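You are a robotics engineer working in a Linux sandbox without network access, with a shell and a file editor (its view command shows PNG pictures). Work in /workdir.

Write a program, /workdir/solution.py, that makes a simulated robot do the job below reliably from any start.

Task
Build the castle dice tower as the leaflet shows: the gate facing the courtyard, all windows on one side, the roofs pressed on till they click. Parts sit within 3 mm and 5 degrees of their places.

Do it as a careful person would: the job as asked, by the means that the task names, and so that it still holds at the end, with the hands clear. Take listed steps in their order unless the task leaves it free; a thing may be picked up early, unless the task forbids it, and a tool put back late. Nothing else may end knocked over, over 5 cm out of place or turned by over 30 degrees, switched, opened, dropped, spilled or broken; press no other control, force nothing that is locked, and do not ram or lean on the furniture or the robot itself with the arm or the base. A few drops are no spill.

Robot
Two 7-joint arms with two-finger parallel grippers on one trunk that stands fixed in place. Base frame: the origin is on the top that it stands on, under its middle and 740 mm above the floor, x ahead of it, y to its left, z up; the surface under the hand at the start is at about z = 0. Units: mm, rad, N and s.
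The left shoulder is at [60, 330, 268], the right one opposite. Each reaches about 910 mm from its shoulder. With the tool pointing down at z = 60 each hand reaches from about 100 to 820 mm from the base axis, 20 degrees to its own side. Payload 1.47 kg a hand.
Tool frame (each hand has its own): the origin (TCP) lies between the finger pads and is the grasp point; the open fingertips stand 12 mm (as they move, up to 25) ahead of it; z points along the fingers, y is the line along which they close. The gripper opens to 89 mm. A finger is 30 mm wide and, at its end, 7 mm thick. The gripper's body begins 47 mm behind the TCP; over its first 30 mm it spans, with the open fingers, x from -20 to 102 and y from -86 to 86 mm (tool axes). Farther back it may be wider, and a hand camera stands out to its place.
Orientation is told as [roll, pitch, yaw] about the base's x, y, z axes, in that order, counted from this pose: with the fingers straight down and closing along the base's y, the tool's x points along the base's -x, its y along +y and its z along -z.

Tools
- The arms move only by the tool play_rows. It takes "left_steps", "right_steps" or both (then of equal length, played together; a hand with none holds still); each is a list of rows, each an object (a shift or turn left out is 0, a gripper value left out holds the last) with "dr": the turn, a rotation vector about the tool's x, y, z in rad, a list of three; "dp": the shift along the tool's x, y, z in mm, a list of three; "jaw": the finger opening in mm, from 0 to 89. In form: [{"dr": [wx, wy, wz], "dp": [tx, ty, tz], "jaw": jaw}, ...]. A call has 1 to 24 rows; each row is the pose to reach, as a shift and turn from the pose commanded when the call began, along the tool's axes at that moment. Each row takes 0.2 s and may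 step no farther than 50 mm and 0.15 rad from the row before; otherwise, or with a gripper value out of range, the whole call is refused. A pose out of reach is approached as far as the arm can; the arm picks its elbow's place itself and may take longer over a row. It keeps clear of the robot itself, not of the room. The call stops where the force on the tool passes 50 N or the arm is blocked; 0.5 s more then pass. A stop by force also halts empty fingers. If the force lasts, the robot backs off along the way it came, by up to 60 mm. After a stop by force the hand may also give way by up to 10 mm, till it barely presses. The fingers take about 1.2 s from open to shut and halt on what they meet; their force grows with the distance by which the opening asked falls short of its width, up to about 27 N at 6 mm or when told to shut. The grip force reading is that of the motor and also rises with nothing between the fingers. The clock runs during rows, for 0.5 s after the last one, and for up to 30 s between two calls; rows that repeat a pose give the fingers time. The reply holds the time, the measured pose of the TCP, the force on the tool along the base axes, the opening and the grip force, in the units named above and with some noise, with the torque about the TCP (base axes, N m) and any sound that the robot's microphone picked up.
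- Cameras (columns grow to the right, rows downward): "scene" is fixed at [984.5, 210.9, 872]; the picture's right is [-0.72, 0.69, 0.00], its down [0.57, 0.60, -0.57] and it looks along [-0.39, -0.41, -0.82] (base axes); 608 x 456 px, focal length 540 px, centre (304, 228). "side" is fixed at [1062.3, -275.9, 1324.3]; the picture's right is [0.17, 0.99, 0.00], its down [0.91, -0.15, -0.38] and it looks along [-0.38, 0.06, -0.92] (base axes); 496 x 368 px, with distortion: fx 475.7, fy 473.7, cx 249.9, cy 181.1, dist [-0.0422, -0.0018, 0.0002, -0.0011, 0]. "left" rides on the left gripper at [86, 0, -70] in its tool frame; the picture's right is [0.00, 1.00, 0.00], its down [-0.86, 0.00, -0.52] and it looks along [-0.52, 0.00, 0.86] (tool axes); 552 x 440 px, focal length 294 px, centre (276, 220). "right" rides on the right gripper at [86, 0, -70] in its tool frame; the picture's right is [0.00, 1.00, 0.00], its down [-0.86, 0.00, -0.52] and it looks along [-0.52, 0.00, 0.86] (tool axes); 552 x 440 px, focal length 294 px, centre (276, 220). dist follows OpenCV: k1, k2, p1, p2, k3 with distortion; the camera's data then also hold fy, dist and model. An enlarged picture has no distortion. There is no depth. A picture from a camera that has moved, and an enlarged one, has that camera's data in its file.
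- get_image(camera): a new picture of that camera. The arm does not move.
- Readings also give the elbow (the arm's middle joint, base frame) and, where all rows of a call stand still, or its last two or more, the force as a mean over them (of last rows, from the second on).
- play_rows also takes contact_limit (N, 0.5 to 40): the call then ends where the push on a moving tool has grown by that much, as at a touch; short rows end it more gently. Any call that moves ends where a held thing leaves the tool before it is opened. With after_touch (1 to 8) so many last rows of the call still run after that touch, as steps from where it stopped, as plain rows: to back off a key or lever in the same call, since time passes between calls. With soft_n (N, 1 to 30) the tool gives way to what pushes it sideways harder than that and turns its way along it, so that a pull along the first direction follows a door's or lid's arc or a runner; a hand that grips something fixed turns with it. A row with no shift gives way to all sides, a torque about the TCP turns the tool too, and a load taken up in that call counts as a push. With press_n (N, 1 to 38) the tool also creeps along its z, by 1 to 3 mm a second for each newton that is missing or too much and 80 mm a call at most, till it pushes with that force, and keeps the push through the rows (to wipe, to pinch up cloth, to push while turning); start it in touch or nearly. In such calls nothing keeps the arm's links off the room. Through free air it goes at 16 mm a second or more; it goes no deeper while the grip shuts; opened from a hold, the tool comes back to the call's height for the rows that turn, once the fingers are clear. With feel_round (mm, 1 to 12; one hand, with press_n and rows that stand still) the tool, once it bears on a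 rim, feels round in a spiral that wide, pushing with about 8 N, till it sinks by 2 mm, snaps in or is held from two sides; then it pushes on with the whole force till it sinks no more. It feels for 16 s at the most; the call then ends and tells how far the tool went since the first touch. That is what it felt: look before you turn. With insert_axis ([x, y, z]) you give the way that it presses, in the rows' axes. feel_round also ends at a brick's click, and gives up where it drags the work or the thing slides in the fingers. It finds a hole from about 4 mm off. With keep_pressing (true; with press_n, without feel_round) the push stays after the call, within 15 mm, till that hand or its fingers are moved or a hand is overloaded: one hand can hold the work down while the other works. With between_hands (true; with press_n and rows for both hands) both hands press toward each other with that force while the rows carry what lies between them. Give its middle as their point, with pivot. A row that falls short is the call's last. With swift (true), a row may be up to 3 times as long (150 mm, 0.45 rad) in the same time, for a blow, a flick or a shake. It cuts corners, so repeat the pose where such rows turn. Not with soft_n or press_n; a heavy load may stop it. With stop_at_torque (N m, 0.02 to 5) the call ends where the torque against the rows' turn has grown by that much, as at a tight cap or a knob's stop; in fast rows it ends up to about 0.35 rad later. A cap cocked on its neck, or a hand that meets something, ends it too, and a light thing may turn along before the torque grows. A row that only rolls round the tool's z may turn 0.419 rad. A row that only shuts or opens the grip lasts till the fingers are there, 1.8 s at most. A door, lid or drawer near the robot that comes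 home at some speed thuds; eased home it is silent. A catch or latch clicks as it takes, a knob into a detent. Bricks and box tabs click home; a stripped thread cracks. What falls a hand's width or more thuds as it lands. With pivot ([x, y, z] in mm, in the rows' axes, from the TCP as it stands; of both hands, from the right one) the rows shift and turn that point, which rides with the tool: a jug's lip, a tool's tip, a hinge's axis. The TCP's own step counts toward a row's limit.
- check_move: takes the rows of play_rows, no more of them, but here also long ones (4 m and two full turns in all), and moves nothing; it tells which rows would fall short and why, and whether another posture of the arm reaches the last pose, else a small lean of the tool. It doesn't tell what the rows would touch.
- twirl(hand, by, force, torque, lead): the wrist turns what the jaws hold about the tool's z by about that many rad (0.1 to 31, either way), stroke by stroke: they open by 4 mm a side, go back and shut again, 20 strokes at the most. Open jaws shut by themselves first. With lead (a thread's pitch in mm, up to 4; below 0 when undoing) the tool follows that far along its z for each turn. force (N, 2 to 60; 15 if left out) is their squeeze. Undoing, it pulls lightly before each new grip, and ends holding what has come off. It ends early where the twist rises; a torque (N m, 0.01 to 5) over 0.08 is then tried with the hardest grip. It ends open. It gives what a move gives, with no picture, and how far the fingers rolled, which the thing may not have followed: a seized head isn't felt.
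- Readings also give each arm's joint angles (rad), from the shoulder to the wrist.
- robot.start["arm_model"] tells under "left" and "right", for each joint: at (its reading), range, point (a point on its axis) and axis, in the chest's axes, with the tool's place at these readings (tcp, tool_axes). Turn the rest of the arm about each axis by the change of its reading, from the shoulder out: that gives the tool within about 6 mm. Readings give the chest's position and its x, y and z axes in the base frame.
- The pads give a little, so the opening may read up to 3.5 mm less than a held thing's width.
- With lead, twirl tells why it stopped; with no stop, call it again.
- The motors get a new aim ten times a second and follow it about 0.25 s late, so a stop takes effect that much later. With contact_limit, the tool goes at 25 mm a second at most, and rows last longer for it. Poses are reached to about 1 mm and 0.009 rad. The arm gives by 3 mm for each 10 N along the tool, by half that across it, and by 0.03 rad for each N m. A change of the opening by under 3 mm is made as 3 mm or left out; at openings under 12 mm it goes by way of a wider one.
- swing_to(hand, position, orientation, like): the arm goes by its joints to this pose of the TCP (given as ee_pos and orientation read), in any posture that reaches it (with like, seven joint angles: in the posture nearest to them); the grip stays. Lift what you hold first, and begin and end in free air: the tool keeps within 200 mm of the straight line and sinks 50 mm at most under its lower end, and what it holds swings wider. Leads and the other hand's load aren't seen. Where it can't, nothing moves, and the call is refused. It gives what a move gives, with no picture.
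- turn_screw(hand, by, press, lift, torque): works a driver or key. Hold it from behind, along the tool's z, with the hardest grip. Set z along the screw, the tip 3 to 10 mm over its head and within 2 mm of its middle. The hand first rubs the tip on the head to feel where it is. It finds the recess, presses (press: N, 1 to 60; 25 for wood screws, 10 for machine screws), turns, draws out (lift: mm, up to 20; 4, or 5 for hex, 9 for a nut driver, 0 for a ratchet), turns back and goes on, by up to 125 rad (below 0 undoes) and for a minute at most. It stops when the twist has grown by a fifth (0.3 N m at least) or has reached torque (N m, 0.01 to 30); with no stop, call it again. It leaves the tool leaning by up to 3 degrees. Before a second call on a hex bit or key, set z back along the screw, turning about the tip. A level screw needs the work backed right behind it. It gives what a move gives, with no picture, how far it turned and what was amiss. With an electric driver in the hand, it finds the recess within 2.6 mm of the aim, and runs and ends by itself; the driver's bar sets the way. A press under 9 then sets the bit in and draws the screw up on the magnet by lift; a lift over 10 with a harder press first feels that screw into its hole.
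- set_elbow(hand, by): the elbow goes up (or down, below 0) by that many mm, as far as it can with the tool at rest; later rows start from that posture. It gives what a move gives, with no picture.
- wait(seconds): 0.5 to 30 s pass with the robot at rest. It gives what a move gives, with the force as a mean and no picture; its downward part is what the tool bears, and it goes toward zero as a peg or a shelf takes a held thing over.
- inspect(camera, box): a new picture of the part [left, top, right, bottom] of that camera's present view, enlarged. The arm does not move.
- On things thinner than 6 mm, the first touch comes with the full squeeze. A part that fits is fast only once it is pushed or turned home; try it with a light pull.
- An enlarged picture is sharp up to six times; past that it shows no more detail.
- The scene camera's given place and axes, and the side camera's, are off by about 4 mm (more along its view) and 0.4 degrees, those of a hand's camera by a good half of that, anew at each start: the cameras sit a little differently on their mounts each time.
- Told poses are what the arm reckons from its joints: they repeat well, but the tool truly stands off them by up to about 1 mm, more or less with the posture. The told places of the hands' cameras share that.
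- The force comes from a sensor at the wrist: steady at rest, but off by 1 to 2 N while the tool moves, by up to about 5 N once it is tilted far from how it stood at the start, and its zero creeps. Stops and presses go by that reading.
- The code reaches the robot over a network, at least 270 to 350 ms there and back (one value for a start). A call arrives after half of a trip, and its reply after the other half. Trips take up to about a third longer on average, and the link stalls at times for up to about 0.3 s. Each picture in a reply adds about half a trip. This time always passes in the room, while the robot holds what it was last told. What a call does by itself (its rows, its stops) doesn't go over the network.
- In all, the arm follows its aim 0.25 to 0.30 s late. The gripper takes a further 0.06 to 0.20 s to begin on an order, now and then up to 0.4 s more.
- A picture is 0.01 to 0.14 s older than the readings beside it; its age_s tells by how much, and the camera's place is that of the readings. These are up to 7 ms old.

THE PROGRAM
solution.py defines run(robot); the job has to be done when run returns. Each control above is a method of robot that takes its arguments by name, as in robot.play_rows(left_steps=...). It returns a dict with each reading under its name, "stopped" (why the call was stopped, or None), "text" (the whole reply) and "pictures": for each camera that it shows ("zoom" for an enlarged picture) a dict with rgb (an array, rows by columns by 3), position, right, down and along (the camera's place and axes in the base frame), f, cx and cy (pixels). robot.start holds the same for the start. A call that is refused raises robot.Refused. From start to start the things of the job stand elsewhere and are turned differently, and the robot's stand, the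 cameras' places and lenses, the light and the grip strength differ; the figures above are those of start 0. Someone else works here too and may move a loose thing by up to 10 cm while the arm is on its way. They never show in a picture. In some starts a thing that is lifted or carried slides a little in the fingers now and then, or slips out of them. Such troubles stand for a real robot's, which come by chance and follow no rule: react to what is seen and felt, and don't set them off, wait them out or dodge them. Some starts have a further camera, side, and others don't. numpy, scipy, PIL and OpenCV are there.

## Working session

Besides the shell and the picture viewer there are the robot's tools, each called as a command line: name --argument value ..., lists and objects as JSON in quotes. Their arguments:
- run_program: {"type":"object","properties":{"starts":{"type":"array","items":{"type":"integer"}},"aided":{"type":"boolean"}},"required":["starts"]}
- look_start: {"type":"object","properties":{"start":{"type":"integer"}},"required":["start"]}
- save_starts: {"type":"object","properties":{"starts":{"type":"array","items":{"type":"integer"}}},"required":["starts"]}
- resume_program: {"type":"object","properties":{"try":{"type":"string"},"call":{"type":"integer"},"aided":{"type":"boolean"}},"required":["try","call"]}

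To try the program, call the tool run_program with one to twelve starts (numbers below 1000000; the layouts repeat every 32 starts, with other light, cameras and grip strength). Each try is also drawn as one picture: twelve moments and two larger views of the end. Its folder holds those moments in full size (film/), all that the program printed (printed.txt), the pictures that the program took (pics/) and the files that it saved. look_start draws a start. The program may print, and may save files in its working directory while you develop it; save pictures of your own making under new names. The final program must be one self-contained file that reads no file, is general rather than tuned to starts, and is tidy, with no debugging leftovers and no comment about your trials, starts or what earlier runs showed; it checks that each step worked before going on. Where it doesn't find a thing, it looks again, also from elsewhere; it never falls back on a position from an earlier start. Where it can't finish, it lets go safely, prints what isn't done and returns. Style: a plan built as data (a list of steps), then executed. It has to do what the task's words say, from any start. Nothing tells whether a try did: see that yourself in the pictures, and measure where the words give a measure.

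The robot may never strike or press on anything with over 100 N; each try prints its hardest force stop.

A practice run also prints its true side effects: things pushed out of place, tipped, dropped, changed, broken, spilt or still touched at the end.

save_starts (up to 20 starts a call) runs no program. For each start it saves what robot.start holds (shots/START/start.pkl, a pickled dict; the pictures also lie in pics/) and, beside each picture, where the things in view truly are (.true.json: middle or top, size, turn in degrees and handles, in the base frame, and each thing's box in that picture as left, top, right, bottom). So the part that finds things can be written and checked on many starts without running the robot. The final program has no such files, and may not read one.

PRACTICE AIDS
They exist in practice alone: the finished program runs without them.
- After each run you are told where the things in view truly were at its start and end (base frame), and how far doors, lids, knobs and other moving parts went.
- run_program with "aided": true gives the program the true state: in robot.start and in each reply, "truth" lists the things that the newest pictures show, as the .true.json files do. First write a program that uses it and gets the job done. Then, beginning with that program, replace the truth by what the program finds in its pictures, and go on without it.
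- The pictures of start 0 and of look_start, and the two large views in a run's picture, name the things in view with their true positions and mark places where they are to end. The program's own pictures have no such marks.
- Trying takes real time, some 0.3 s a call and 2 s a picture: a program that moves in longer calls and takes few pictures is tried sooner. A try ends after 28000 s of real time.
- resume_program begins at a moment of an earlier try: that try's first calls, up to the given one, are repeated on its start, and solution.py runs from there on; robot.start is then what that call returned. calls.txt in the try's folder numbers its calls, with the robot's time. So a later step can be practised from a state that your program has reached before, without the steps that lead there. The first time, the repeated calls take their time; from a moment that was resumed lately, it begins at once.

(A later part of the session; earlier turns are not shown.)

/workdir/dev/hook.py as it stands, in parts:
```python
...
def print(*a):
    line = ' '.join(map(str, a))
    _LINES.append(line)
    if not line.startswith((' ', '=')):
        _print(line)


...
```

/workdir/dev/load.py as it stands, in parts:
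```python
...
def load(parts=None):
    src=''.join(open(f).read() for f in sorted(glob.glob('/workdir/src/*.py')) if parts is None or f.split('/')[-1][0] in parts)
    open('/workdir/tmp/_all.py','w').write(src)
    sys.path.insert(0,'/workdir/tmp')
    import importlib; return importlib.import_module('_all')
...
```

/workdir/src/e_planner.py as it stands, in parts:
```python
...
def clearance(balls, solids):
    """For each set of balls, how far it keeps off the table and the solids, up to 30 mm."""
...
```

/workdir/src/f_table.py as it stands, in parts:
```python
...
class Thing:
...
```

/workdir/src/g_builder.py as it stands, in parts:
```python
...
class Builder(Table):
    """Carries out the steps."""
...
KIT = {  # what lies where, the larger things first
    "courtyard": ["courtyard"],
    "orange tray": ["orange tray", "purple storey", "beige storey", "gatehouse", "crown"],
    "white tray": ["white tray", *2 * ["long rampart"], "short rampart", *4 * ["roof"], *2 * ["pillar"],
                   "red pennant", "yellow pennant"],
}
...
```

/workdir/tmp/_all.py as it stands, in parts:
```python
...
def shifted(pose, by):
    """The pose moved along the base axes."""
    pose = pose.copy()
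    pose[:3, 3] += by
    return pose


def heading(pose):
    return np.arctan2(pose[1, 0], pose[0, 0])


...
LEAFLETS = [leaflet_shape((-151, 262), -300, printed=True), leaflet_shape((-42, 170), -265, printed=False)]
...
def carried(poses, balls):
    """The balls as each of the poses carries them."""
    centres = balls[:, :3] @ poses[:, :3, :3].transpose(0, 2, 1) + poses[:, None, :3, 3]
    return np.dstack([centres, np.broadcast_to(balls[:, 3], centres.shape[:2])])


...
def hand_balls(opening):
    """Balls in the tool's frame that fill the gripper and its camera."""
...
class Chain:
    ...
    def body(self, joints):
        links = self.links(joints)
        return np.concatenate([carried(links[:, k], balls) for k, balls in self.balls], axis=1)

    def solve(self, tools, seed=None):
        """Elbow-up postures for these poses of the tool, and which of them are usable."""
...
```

View /workdir/tmp/a.png

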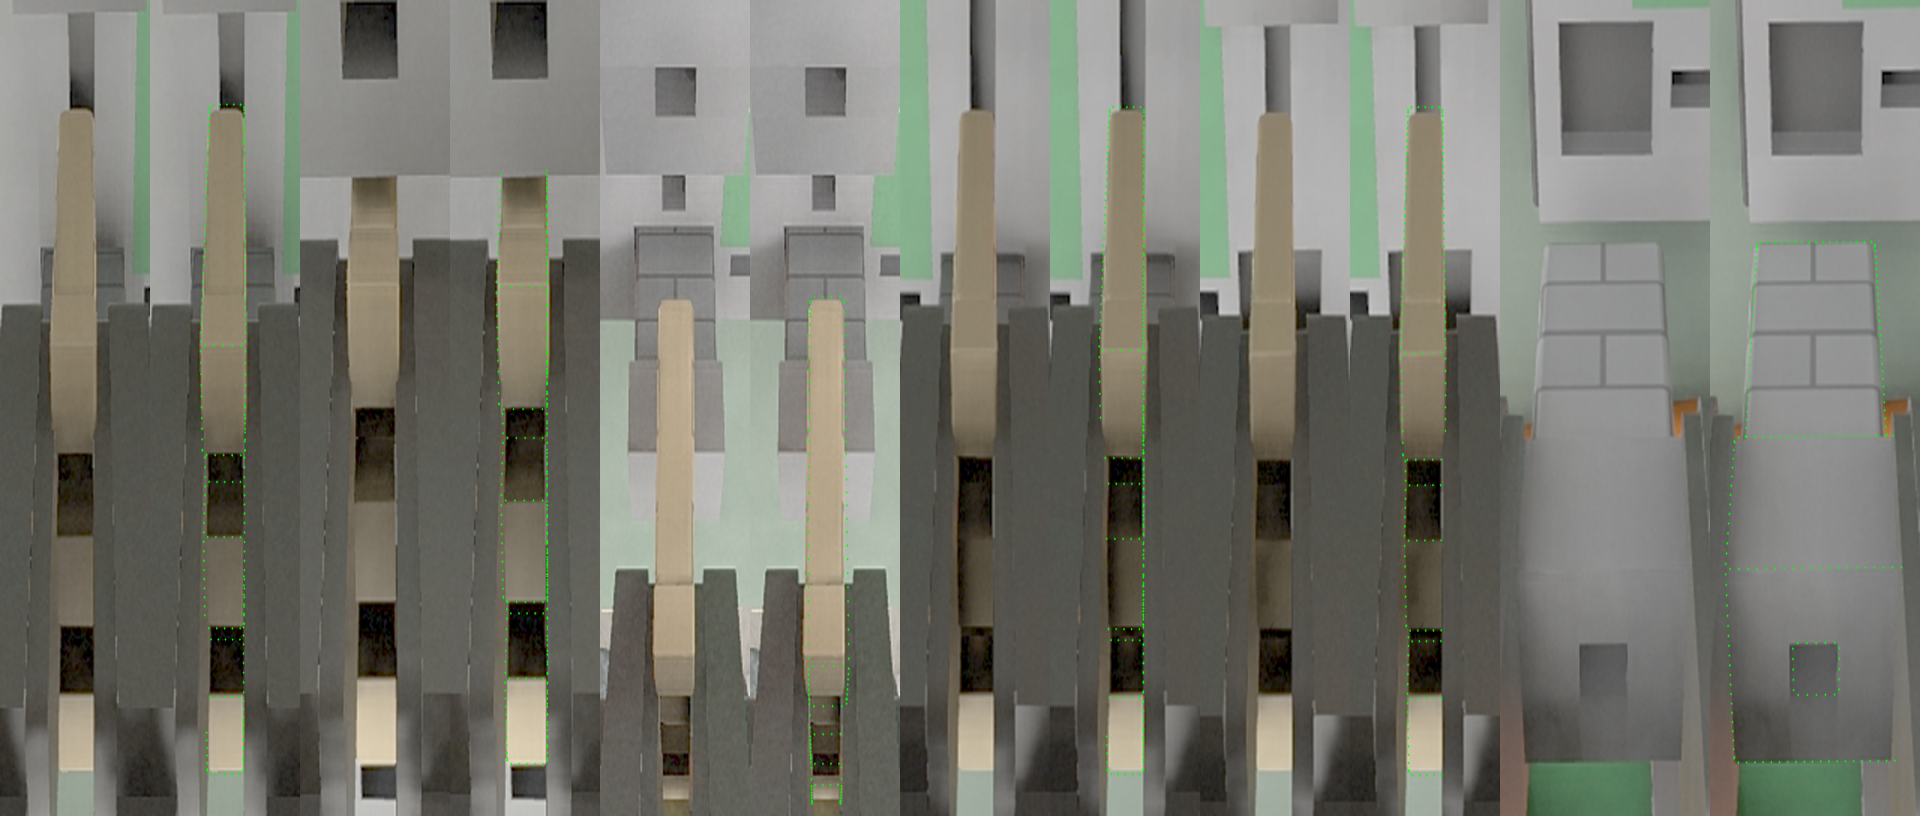

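```bash
cd /workdir && awk '/== short rampart/{f=1} f' runs/014_start26/dev.txt | cut -c1-190 | head -125; sed -n '/#123 t248/,/#142 /p' runs/014_start0/dev.txt | cut -c1-170
```

```text
== short rampart  left c3.0 tilt 30>30 w4.5 from [642.11 179.47   5.11] h90.2 l0.3 to [ 532.56 -283.87    7.44] h-2.2 l0.1 (0s)
    #68 t152 l play_ jaw<approach n1  p[329.9 500.3 329.9] F[-0.2  0.  -0.4] o16.4  
    #69 t154 r swing move<park n1  p[ 329.4 -500.8  330.2] F[-0.3  0.1 -0.4] o27.9  
    #70 t157 l swing move<travel n1  p[642.1 179.5 104.7] F[-0.4  0.  -0.5] o16.4  
    #72 look 18 sight
      sight short rampart q0.77 d[-0.07  0.02 -0.31] r[-0.23  0.12  0.18]
      search short rampart 1s 0.73@642,180 0.55@642,170 0.30@673,217L 0.24@637,189 0.24@645,171 0.27@611,217L
      seen short rampart [642.09 179.4    4.81] h90.4 l0.5
    #73 t162 l play_ take<fetch n3  p[642.  176.4  89.1] F[ 0.2 -0.2 -0.2] o16.4  
    #74 t165 l play_ take<fetch n12 {'contact_limit': 5} p[642.3 178.9  50.1] F[-0.1 -0.1  0. ] o16.4  
    #75 t167 l play_ jaw<take n1  p[642.2 178.8  50.1] F[-1.1  0.1  0.1] o5.2  
    #76 t169 l play_ take<fetch n4  p[641.7 178.5 105.3] F[ 0.2  0.  -0.2] o5.2  
    #77 t171 l swing move<travel n1  p[ 531.3 -284.5  137.9] F[-0.1  0.4 -0.3] o5.2  
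    #78 t172 l play_ move<travel n3  p[ 532.5 -284.4  108.3] F[ 0.1  0.2 -0.4] o5.2  
    #80 look 19 mouth_seen
      measure_load short rampart q0.59 d[ 1.55 -0.19 -0.03] r[-0.08 -2.1   0.24]
      measure_load short rampart q0.67 d[-8.15 -0.37  5.79] r[-0.2  15.04  0.32]
      follow courtyard q0.90 d[0.37 0.85 0.01] r[-0.   -0.    0.05]
    #81 t176 l play_ dip_in<build_in n3  p[ 533.7 -282.6   79.1] F[ 0.   0.2 -0.5] o5.2  
         rel d[-1.05 -0.9  20.37] r[-3.56  2.28  0.18]
    #82 t177 l play_ aim<dip_in n3  p[ 533.  -283.4   65.4] F[0.2 0.3 0.1] o5.2  
         rel d[-1.61 -1.65  6.67] r[-3.46  2.17  0.23]
    #83 t179 l play_ dip_in<build_in n17 {'contact_limit': 2.0} p[ 533.2 -283.5   62. ] F[-0.2  0.5  0.3] o4.8  stopped in row 6 (left hand): the force on the tool changed by as much as was 
         rel d[-1.4  -1.75  3.27] r[-3.46  2.17  0.23]
    #84 t181 l play_ dip_in<build_in n6 {'press_n': 3, 'insert_axis': [0.43, 0.05, 0.9]} p[ 533.7 -283.6   61.9] F[-0.4  0.3  3.3] o4.8  
         rel d[-0.76 -2.03  3.18] r[-3.71  1.99  0.1 ]
    #85 t183 l play_ dip_in<build_in n6 {'press_n': 3, 'insert_axis': [0.43, 0.06, 0.9]} p[ 534.2 -283.    61.8] F[-0.5 -0.4  2.7] o4.8  
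         rel d[-0.33 -1.41  3.08] r[-3.71  2.05  0.1 ]
    #86 t185 l play_ dip_in<build_in n6 {'press_n': 3, 'insert_axis': [0.43, 0.06, 0.9]} p[ 534.6 -281.4   57.4] F[-2.2 -1.2  0.9] o4.8  
         rel d[-0.26  0.19 -1.32] r[-3.72  2.39  0.05]
    #87 t187 l play_ dip_in<build_in n6 {'press_n': 3, 'insert_axis': [0.42, 0.06, 0.9]} p[ 534.7 -281.3   56.2] F[-3.9 -1.6  1.9] o4.8  
         rel d[-0.26  0.21 -2.51] r[-3.83  2.51 -0.11]
   in short rampart attempt 0 False d[-0.26  0.21 -2.51] r[-3.83  2.51 -0.11]
    #88 t189 l play_ build_in<fetch n3  p[ 535.9 -280.    58.7] F[-1.4 -2.3 -1.1] o4.8  
    #89 t190 l play_ build_in<fetch n3  p[ 533.2 -283.5   72.9] F[-0.1  0.4 -0.2] o5.2  
    #91 look 20 mouth_seen
      measure_load short rampart q0.54 d[-0.05 -0.02 -0.08] r[-0.03 -0.11  0.09]
      measure_load short rampart q0.74 d[-8.23 -0.13  1.18] r[-0.15  3.04  0.26]
      follow courtyard q0.80 d[-2.02  1.24  0.  ] r[-0.   -0.    0.62]
    #92 t194 l play_ dip_in<build_in n3  p[ 541.2 -284.7   77.4] F[ 0.   0.  -0.1] o5.2  
         rel d[ 1.96  1.57 19.43] r[ 4.56 -2.12  0.2 ]
    #93 t195 l play_ aim<dip_in n3  p[ 537.9 -286.3   66.8] F[-4.8  1.2  2.6] o4.8  
         rel d[-1.5  -0.69  8.8 ] r[ 3.79 -1.82 -0.35]
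    #94 t196 l play_ aim<dip_in n3  p[ 540.8 -283.7   64. ] F[-3.2 -0.5  1.1] o4.8  
         rel d[1.66 2.01 5.98] r[ 3.88 -2.26  0.3 ]
    #95 t198 l play_ aim<dip_in n3  p[ 542.3 -283.7   64.8] F[-2.5 -0.3  0.8] o4.8  
         rel d[2.98 2.85 6.86] r[ 4.9  -2.03  0.17]
    #96 t199 l play_ dip_in<build_in n18 {'contact_limit': 2.0} p[ 542.1 -283.7   64.4] F[-1.7  0.   0.3] o4.8  stopped in row 2 (left hand): the force on the tool changed by as much as was 
         rel d[2.86 2.98 6.46] r[ 5.09 -2.15  0.36]
   in short rampart attempt 1 False d[2.86 2.98 6.46] r[ 5.09 -2.15  0.36]
    #97 t201 l play_ build_in<fetch n3  p[ 543.2 -283.5   70.2] F[-0.3  0.4 -0.2] o4.8  
    #98 t202 l play_ build_in<fetch n3  p[ 541.1 -282.    70.7] F[-0.3  0.6 -0.3] o4.8  
    #100 look 21 mouth_seen
      measure_load short rampart q0.74 d[-0.13  0.01  0.06] r[-0.1   0.24  0.2 ]
      measure_load short rampart q0.72 d[-0.24 -0.    0.08] r[-0.05  0.28  0.12]
      follow courtyard q0.76 d[0.57 3.85 0.01] r[-0.   -0.    1.58]
    #101 t206 l play_ dip_in<build_in n3  p[ 547.7 -282.2   77.4] F[ 0.1  0.5 -0.2] o4.8  
         rel d[-0.94 -1.49 19.76] r[-3.49  2.16 -0.1 ]
    #102 t207 l play_ aim<dip_in n3  p[ 544.7 -282.3   64.8] F[-2.4  0.8  0.4] o4.8  
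         rel d[-3.77 -2.04  7.16] r[-4.04  1.97  0.04]
    #103 t208 l play_ aim<dip_in n3  p[ 546.1 -281.8   63.8] F[-2.6 -0.2  0.3] o4.8  
         rel d[-2.36 -1.88  6.18] r[-4.49  1.96 -0.1 ]
    #104 t210 l play_ aim<dip_in n3  p[ 547.6 -281.5   65.4] F[-3.  -0.3  0.7] o4.8  
         rel d[-0.72 -1.39  7.75] r[-4.19  1.78  0.35]
    #105 t211 l play_ dip_in<build_in n19 {'contact_limit': 2.0} p[ 547.6 -281.7   63.3] F[-2.1  0.1  0.4] o4.8  stopped in row 4 (left hand): the force on the tool changed by as much as was
         rel d[-0.94 -1.52  5.68] r[-4.1   2.07  0.31]
   in short rampart attempt 2 False d[-0.94 -1.52  5.68] r[-4.1   2.07  0.31]
    #106 t213 l play_ build_in<fetch n3  p[ 549.7 -280.9   69. ] F[-0.8  0.3  0.2] o4.8  
    #107 t214 l play_ build_in<fetch n3  p[ 547.1 -283.3   70.6] F[-0.5  0.3  0. ] o4.8  
    #109 look 22 mouth_seen
      measure_load short rampart q0.73 d[-0.02  0.01  0.  ] r[ 0.01  0.03 -0.02]
      measure_load short rampart q0.71 d[-0.04  0.01  0.01] r[ 0.02  0.03 -0.02]
      follow courtyard q0.67 d[0.42 2.67 0.01] r[-0.  -0.   0.6]
    #110 t217 l play_ dip_in<build_in n3  p[ 549.4 -284.5   75.5] F[0.  0.2 0.1] o4.8  
         rel d[-0.31  1.08 17.53] r[ 2.31 -0.98 -0.24]
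    #111 t219 l play_ aim<dip_in n3  p[ 546.7 -284.5   65.2] F[-3.6  0.8  1.2] o4.8  
         rel d[-1.79  2.06  7.18] r[ 3.55 -2.52 -0.19]
    #112 t220 l play_ aim<dip_in n3  p[ 546.8 -284.6   65.2] F[-3.4  0.8  1.4] o4.8  
         rel d[-1.7   1.96  7.18] r[ 3.55 -2.52 -0.19]
    #113 t221 l play_ aim<dip_in n3  p[ 547.2 -284.2   66. ] F[-3.6 -0.4  1.4] o4.8  
         rel d[-1.25  2.31  7.98] r[ 3.5  -2.58 -0.11]
    #114 t223 l play_ dip_in<build_in n19 {'contact_limit': 2.0} p[ 547.8 -283.    61.4] F[-1.6  0.2  0.3] o4.8  stopped in row 6 (left hand): the force on the tool changed by as much as was
         rel d[-0.81  3.66  3.4 ] r[ 3.71 -2.36 -0.11]
    #115 t225 l play_ dip_in<build_in n6 {'press_n': 3, 'insert_axis': [0.54, -0.08, 0.84]} p[ 547.8 -283.    61.4] F[-1.9  0.8  3. ] o4.8  
         rel d[-0.81  3.58  3.4 ] r[ 3.61 -2.35 -0.05]
    #116 t227 l play_ dip_in<build_in n6 {'press_n': 3, 'insert_axis': [0.54, -0.08, 0.84]} p[ 547.3 -283.7   61.3] F[0.1 1.  2.7] o4.8  
         rel d[-1.14  2.92  3.29] r[ 3.65 -2.58 -0.13]
    #117 t229 l play_ dip_in<build_in n6 {'press_n': 3, 'insert_axis': [0.55, -0.08, 0.83]} p[ 545.7 -284.4   61.5] F[1.4 0.6 3. ] o4.8  
         rel d[-2.75  2.23  3.48] r[ 3.65 -2.58 -0.01]
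    #118 t232 l play_ dip_in<build_in n6 {'press_n': 3, 'insert_axis': [0.55, -0.08, 0.83]} p[ 543.7 -285.5   61.4] F[1.  0.8 3.1] o4.8  
         rel d[-4.81  1.23  3.39] r[ 3.75 -2.53  0.04]
   in short rampart attempt 3 False d[-4.81  1.23  3.39] r[ 3.75 -2.53  0.04]
    #119 t233 l play_ build_in<fetch n3  p[ 542.7 -286.3   64.8] F[ 0.   0.3 -0.1] o4.8  
    #120 t234 l play_ build_in<fetch n3  p[ 550.2 -283.3   70.5] F[ 0.1  0.2 -0.2] o4.8  
    #122 look 23 mouth_seen
      measure_load short rampart q0.66 d[ 0.02 -0.07 -0.02] r[ 0.14 -0.07 -0.24]
      measure_load short rampart q0.75 d[-2.73 -0.04  0.66] r[ 0.26  0.3  -0.37]
      follow courtyard q0.86 d[-0.16  0.67  0.  ] r[-0.   -0.    1.38]
    #123 t238 l play_ dip_in<build_in n3  p[ 555.7 -281.7   77.4] F[ 0.   0.6 -0.3] o4.8  
         rel d[-1.11 -1.56 20.42] r[-3.67  1.68  0.63]
    #124 t239 l play_ aim<dip_in n3  p[ 552.9 -282.8   64.8] F[-4.   1.   1.9] o4.8  
         rel d[-4.7  -2.8   7.99] r[-4.15  2.67 -0.23]
    #125 t241 l play_ aim<dip_in n3  p[ 555.5 -282.4   64. ] F[-4.1 -0.1  2.6] o4.8  
         rel d[-1.8  -2.11  7.11] r[-3.67  2.29 -0.38]
    #126 t242 l play_ aim<dip_in n3  p[ 556.1 -281.2   63.1] F[-3.3 -0.4  1.6] o4.8  
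         rel d[-0.8  -1.26  6.15] r[-3.93  1.85  0.49]
    #127 t244 l play_ dip_in<build_in n16 {'contact_limit': 2.0} p[ 555.5 -280.5   60.8] F[-1.8 -0.3  0.6] o4.8  stopped in row 4 (left hand): the force on the tool changed by as much as was
         rel d[-1.5  -0.55  3.88] r[-3.93  2.02  0.5 ]
    #128 t246 l play_ dip_in<build_in n6 {'press_n': 3, 'insert_axis': [0.48, 0.06, 0.87]} p[ 556.7 -279.9   60.2] F[-4.1 -0.5  2.5] o4.8  
         rel d[-0.03 -0.09  3.24] r[-4.12  1.68  0.25]
    #129 t248 l play_ dip_in<build_in n6 {'press_n': 3, 'insert_axis': [0.49, 0.06, 0.87]} p[ 557.2 -279.5   60.2] F[-4.9  0.1  3.5] o4.8  
         rel d[0.49 0.29 3.24] r[-4.12  1.68  0.25]
    #130 t250 l play_ dip_in<build_in n6 {'press_n': 3, 'insert_axis': [0.49, 0.06, 0.87]} p[ 558.6 -278.5   60.5] F[-3.9 -0.8  2.8] o4.8  
         rel d[1.96 1.21 3.53] r[-4.16  1.62  0.22]
    #131 t252 l play_ dip_in<build_in n6 {'press_n': 3, 'insert_axis': [0.49, 0.06, 0.87]} p[ 558.9 -277.7   60.6] F[-5.2 -0.4  3.7] o4.8  
         rel d[2.29 2.   3.63] r[-4.16  1.62  0.22]
   in short rampart attempt 4 False d[2.29 2.   3.63] r[-4.16  1.62  0.22]
    #132 t253 l play_ build_in<fetch n3  p[ 560.7 -275.4   63. ] F[-2.7 -0.2 -0.1] o4.8  
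    #133 t255 l play_ build_in<fetch n3  p[ 556.  -282.7   70.5] F[ 0.   0.  -0.2] o4.8  
    #135 look 24 mouth_seen
      measure_load short rampart q0.88 d[0.02 0.06 0.01] r[-0.28  0.    0.61]
      follow courtyard q0.36 d[0.21 1.68 0.  ] r[-0.   -0.    3.25]
    #136 t258 l play_ mouth_seen<build_in n3  p[ 555.8 -282.7   99.8] F[ 0.   0.6 -0.7] o4.8  
fetch short rampart: the left arm finds no clear way
    #137 t260 l play_ let_go<do n3  p[ 556.  -282.   130.9] F[ 0.1  0.2 -0.1] o4.8  
    #123 t248 l play_ release<build_in n4  p[ 524.5 -179.6  104.5] F[-0.3  0.9  0.1] o11.9  
    #125 look 23 confirm
      follow courtyard q0.94 d[-0.57  0.04  0.01] r[0.   0.   0.04]
      confirm long rampart q0.74 d[-0.61  0.16 -0.08] r[0.16 0.07 0.44]
== long rampart  left c0.9 tilt 15>15 w4.5 from [650.23  49.2    4.5 ] h90.1 l0.4 to [ 594.47 -190.3     7.8 ] h-99.0 l0.1 (0s)
    #126 t251 l swing move<travel n1  p[650.2  53.4 100.9] F[0.1 0.6 0.3] o11.9  
    #128 look 24 sight
      sight long rampart q0.81 d[ 0.18  0.78 -0.51] r[0.04 0.01 0.19]
      search long rampart 1s 0.83@650,50 0.69@650,67 0.30@670,73 0.32@668,114L 0.16@644,88 0.21@672,94L
      seen long rampart [649.44  49.38   3.99] h90.3 l0.5
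    #129 t256 l play_ take<fetch n3  p[649.1  55.1  86.8] F[0.2 0.9 0.2] o15.8  
    #130 t259 l play_ take<fetch n13 {'contact_limit': 5} p[650.4  54.5  45.2] F[0.5 1.  0. ] o15.8  
    #131 t261 l play_ jaw<take n1  p[650.4  54.5  45.3] F[0.6 0.8 0. ] o5.0  
    #132 t262 l play_ take<fetch n4  p[649.8  54.4  99.8] F[-0.2  1.  -0.3] o4.7  
fetch long rampart: the left arm finds no clear way
    #133 t264 l play_ let_go<do n3  p[649.6  54.4 130.3] F[ 0.3  1.  -0.1] o4.7  
    #134 t265 l swing move<travel n1  p[649.7  54.8 100. ] F[-0.2  1.  -0.3] o4.7  
    #136 look 25 set_down
      measure_load long rampart q0.86 d[-0.24  0.29 -0.08] r[ 0.05  0.09 -0.3 ]
      measure_load long rampart q0.86 d[-0.37  0.29 -0.26] r[ 0.04  0.18 -0.3 ]
    #137 t269 l play_ aim<set_down n4  p[650.2  53.9  59.9] F[0.3 1.1 0. ] o4.7  
    #138 t270 l play_ aim<set_down n3  p[650.8  54.1  61.4] F[0.  1.1 0. ] o4.7  
    #139 t272 l play_ aim<set_down n3  p[649.6  54.7  59.8] F[ 0.2  1.2 -0.3] o4.7  
    #140 t276 l play_ set_down<let_go n22 {'contact_limit': 2} p[650.2  54.8  45.8] F[0.2 1.  0.7] o4.7  stopped in row 17 (left hand): the force on the tool changed by a
    #141 t277 l play_ jaw<release n1  p[650.1  54.8  45.7] F[0.2 1.1 0.3] o11.9  
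    #142 t279 l play_ release<set_down n4  p[650.1  54.9 100.4] F[ 0.3  1.2 -0.1] o11.9  
```

```bash
cd /workdir && cat tmp/p2.py; cat > tmp/r1.py <<'E'
import sys; sys.path.insert(0,'/workdir/dev')
from load import *; from views import *
M=load('abcdefg'); np.set_printoptions(precision=2,suppress=True,linewidth=200)
class R:
    start=start(0); Refused=KeyError
b=M.Builder(R,[M.Thing(k,h) for h,ks in M.KIT.items() for k in ks])
L=pickle.load(open('runs/014_start0/log.pkl','rb')); e=L[25]; e2=L[27]
print(e['leaflet'][:3,3],M.heading(e['leaflet'])/M.DEG)
arm=b.arms[0]
for name,t in (('start',e['tool']),('goal',e2['tool'])):
    ts=np.array([M.shifted(t,h*M.UP) for h in (0,30,60,100,150)])
    j,u=arm.chain.solve(ts); print(name,t[:3,3],u,'\n',j)
    print('body vs leaflet',M.clearance(arm.chain.body(j),[(M.LEAFLETS[0],e['leaflet'])]),'twin',M.clearance(arm.chain.body(j),[arm.twin]),'stand',M.clearance(arm.chain.body(j),b.fixtures))
    print('hand vs leaflet',M.clearance(M.carried(ts,M.hand_balls(5)),[(M.LEAFLETS[0],e['leaflet'])]))
print(arm.chain.limits.T)
E
python tmp/r1.py
```

```text
import sys; sys.path.insert(0,'dev')
from load import *; from views import *
M=load('abcde'); globals().update({k:v for k,v in vars(M).items() if not k.startswith('__')})
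np.set_printoptions(precision=2,suppress=True,linewidth=200)
L=pickle.load(open('tmp/leaf.pkl','rb'))
class R: pass
PL=[('pillar',[(81,-36,8,0),(81,36,8,0)]),('short rampart',[(81,0,8,90)]),('long rampart',[(19,-36,8,0),(19,36,8,0)]),('gatehouse',[(-64,0,8,0)]),('beige storey',[(-64,0,62,0)]),('purple storey',[(-64,0,104,0)]),('crown',[(-64,0,146,0)]),
 ('roof',[(-64+a,b,181.2,0) for a in(-22,22) for b in (-22,22)]),('red pennant',[(81,-36,40,0)]),('yellow pennant',[(81,36,40,0)])]
for s in map(int,sys.argv[1:]):
    r=R(); r.start=start(s); rd=dict(r.start); arms=[Arm(r,h,rd) for h in('left','right')]
    T=truth(s); th=[]
    for t in T:
        k=kind_of(t); p=true_pose(M,t)
        if t['tilt']>20: p=SHAPES[k].stood(p,4)
        th.append([k,p,False])
    court=[t for t in th if t[0]=='courtyard'][0][1]
    fx=[(stand_shape(),np.eye(4)),(SHAPES['leaflet'],L[s][0]) if s!=25 else (SHAPES['tipped leaflet'],frame((334,-117,0),44*DEG))]
    fx+=[(SHAPES[k].holder,p) for k,p,_ in th if SHAPES[k].holder]
    fl=Shape(); fl.block(100,900,-900,900,0,3.5); fx.append((fl,np.eye(4)))
    out=[]
    for kind,seats in PL:
        seats=[frame(x[:3],x[3]*DEG) for x in seats]; sh=SHAPES[kind]
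        while seats:
            loose=[t for t in th if t[0]==kind and not t[2]]
            if not loose: out.append(kind+' unseen'); break
            t=max(loose,key=lambda t:lean(t[1])); turns=equal_turns(sh)
            goals=[court@a@b for a in seats for b in turns]
            t0=time.time(); w=best_transfer(arms,sh,t[1],goals,[(SHAPES[k],p) for k,p,_ in th if p is not t[1]]+fx); dt=time.time()-t0
            g=w.goal if w else 0
            nm=kind[:5]+('L' if lean(t[1])>1 else '')
            if not w: out.append(f'{nm} NONE({dt:.0f}s)')
            elif w.cost>1 or dt>3: out.append(f"{nm} {w.arm.side[0]} c{w.cost:.1f} t{lean(w.source@w.grip.hold@DOWN)/DEG:.0f}>{lean(goals[g]@w.grip.hold@DOWN)/DEG:.0f} ({dt:.0f}s)")
            t[1]=goals[g]; t[2]=True; seats.pop(g//len(turns))
    print(s,' | '.join(out),flush=True)
[ 360.39 -222.3     0.  ] -8.88084582452776
start [649.7  54.6 100.3] [ True  True  True  True  True] 
 [[ 0.36  0.69  0.    1.47  0.32  0.93 -1.39]
 [ 0.36  0.65  0.    1.44  0.3   0.99 -1.37]
 [ 0.36  0.62  0.    1.4   0.29  1.06 -1.35]
 [ 0.35  0.59  0.    1.34  0.28  1.15 -1.32]
 [ 0.35  0.57  0.    1.22  0.27  1.28 -1.29]]
body vs leaflet [30. 30. 30. 30. 30.] twin [30. 30. 30. 30. 30.] stand [30. 30. 30. 30. 30.]
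hand vs leaflet [30. 30. 30. 30. 30.]
goal [ 595.4 -185.2  104.6] [ True  True False False False] 
 [[ 0.7   1.06  0.    0.83  0.25  1.12 -1.12]
 [ 0.7   1.04  0.    0.77  0.25  1.19 -1.1 ]
 [ 0.7   1.05  0.    0.68  0.24  1.28 -1.08]
 [ 0.69  1.1   0.    0.47  0.23  1.42 -1.05]
 [ 0.69  1.23  0.    0.1   0.22  1.66 -1.  ]]
body vs leaflet [30. 30. 30. 30. 30.] twin [30. 30. 30. 30. 30.] stand [30. 30. 30. 30. 30.]
hand vs leaflet [30. 30. 30. 30. 30.]
[[-3.05 -2.02 -3.05 -0.05 -3.05 -1.66 -3.05]
 [ 3.05  2.06  3.05  3.16  3.05  3.11  3.05]]
```

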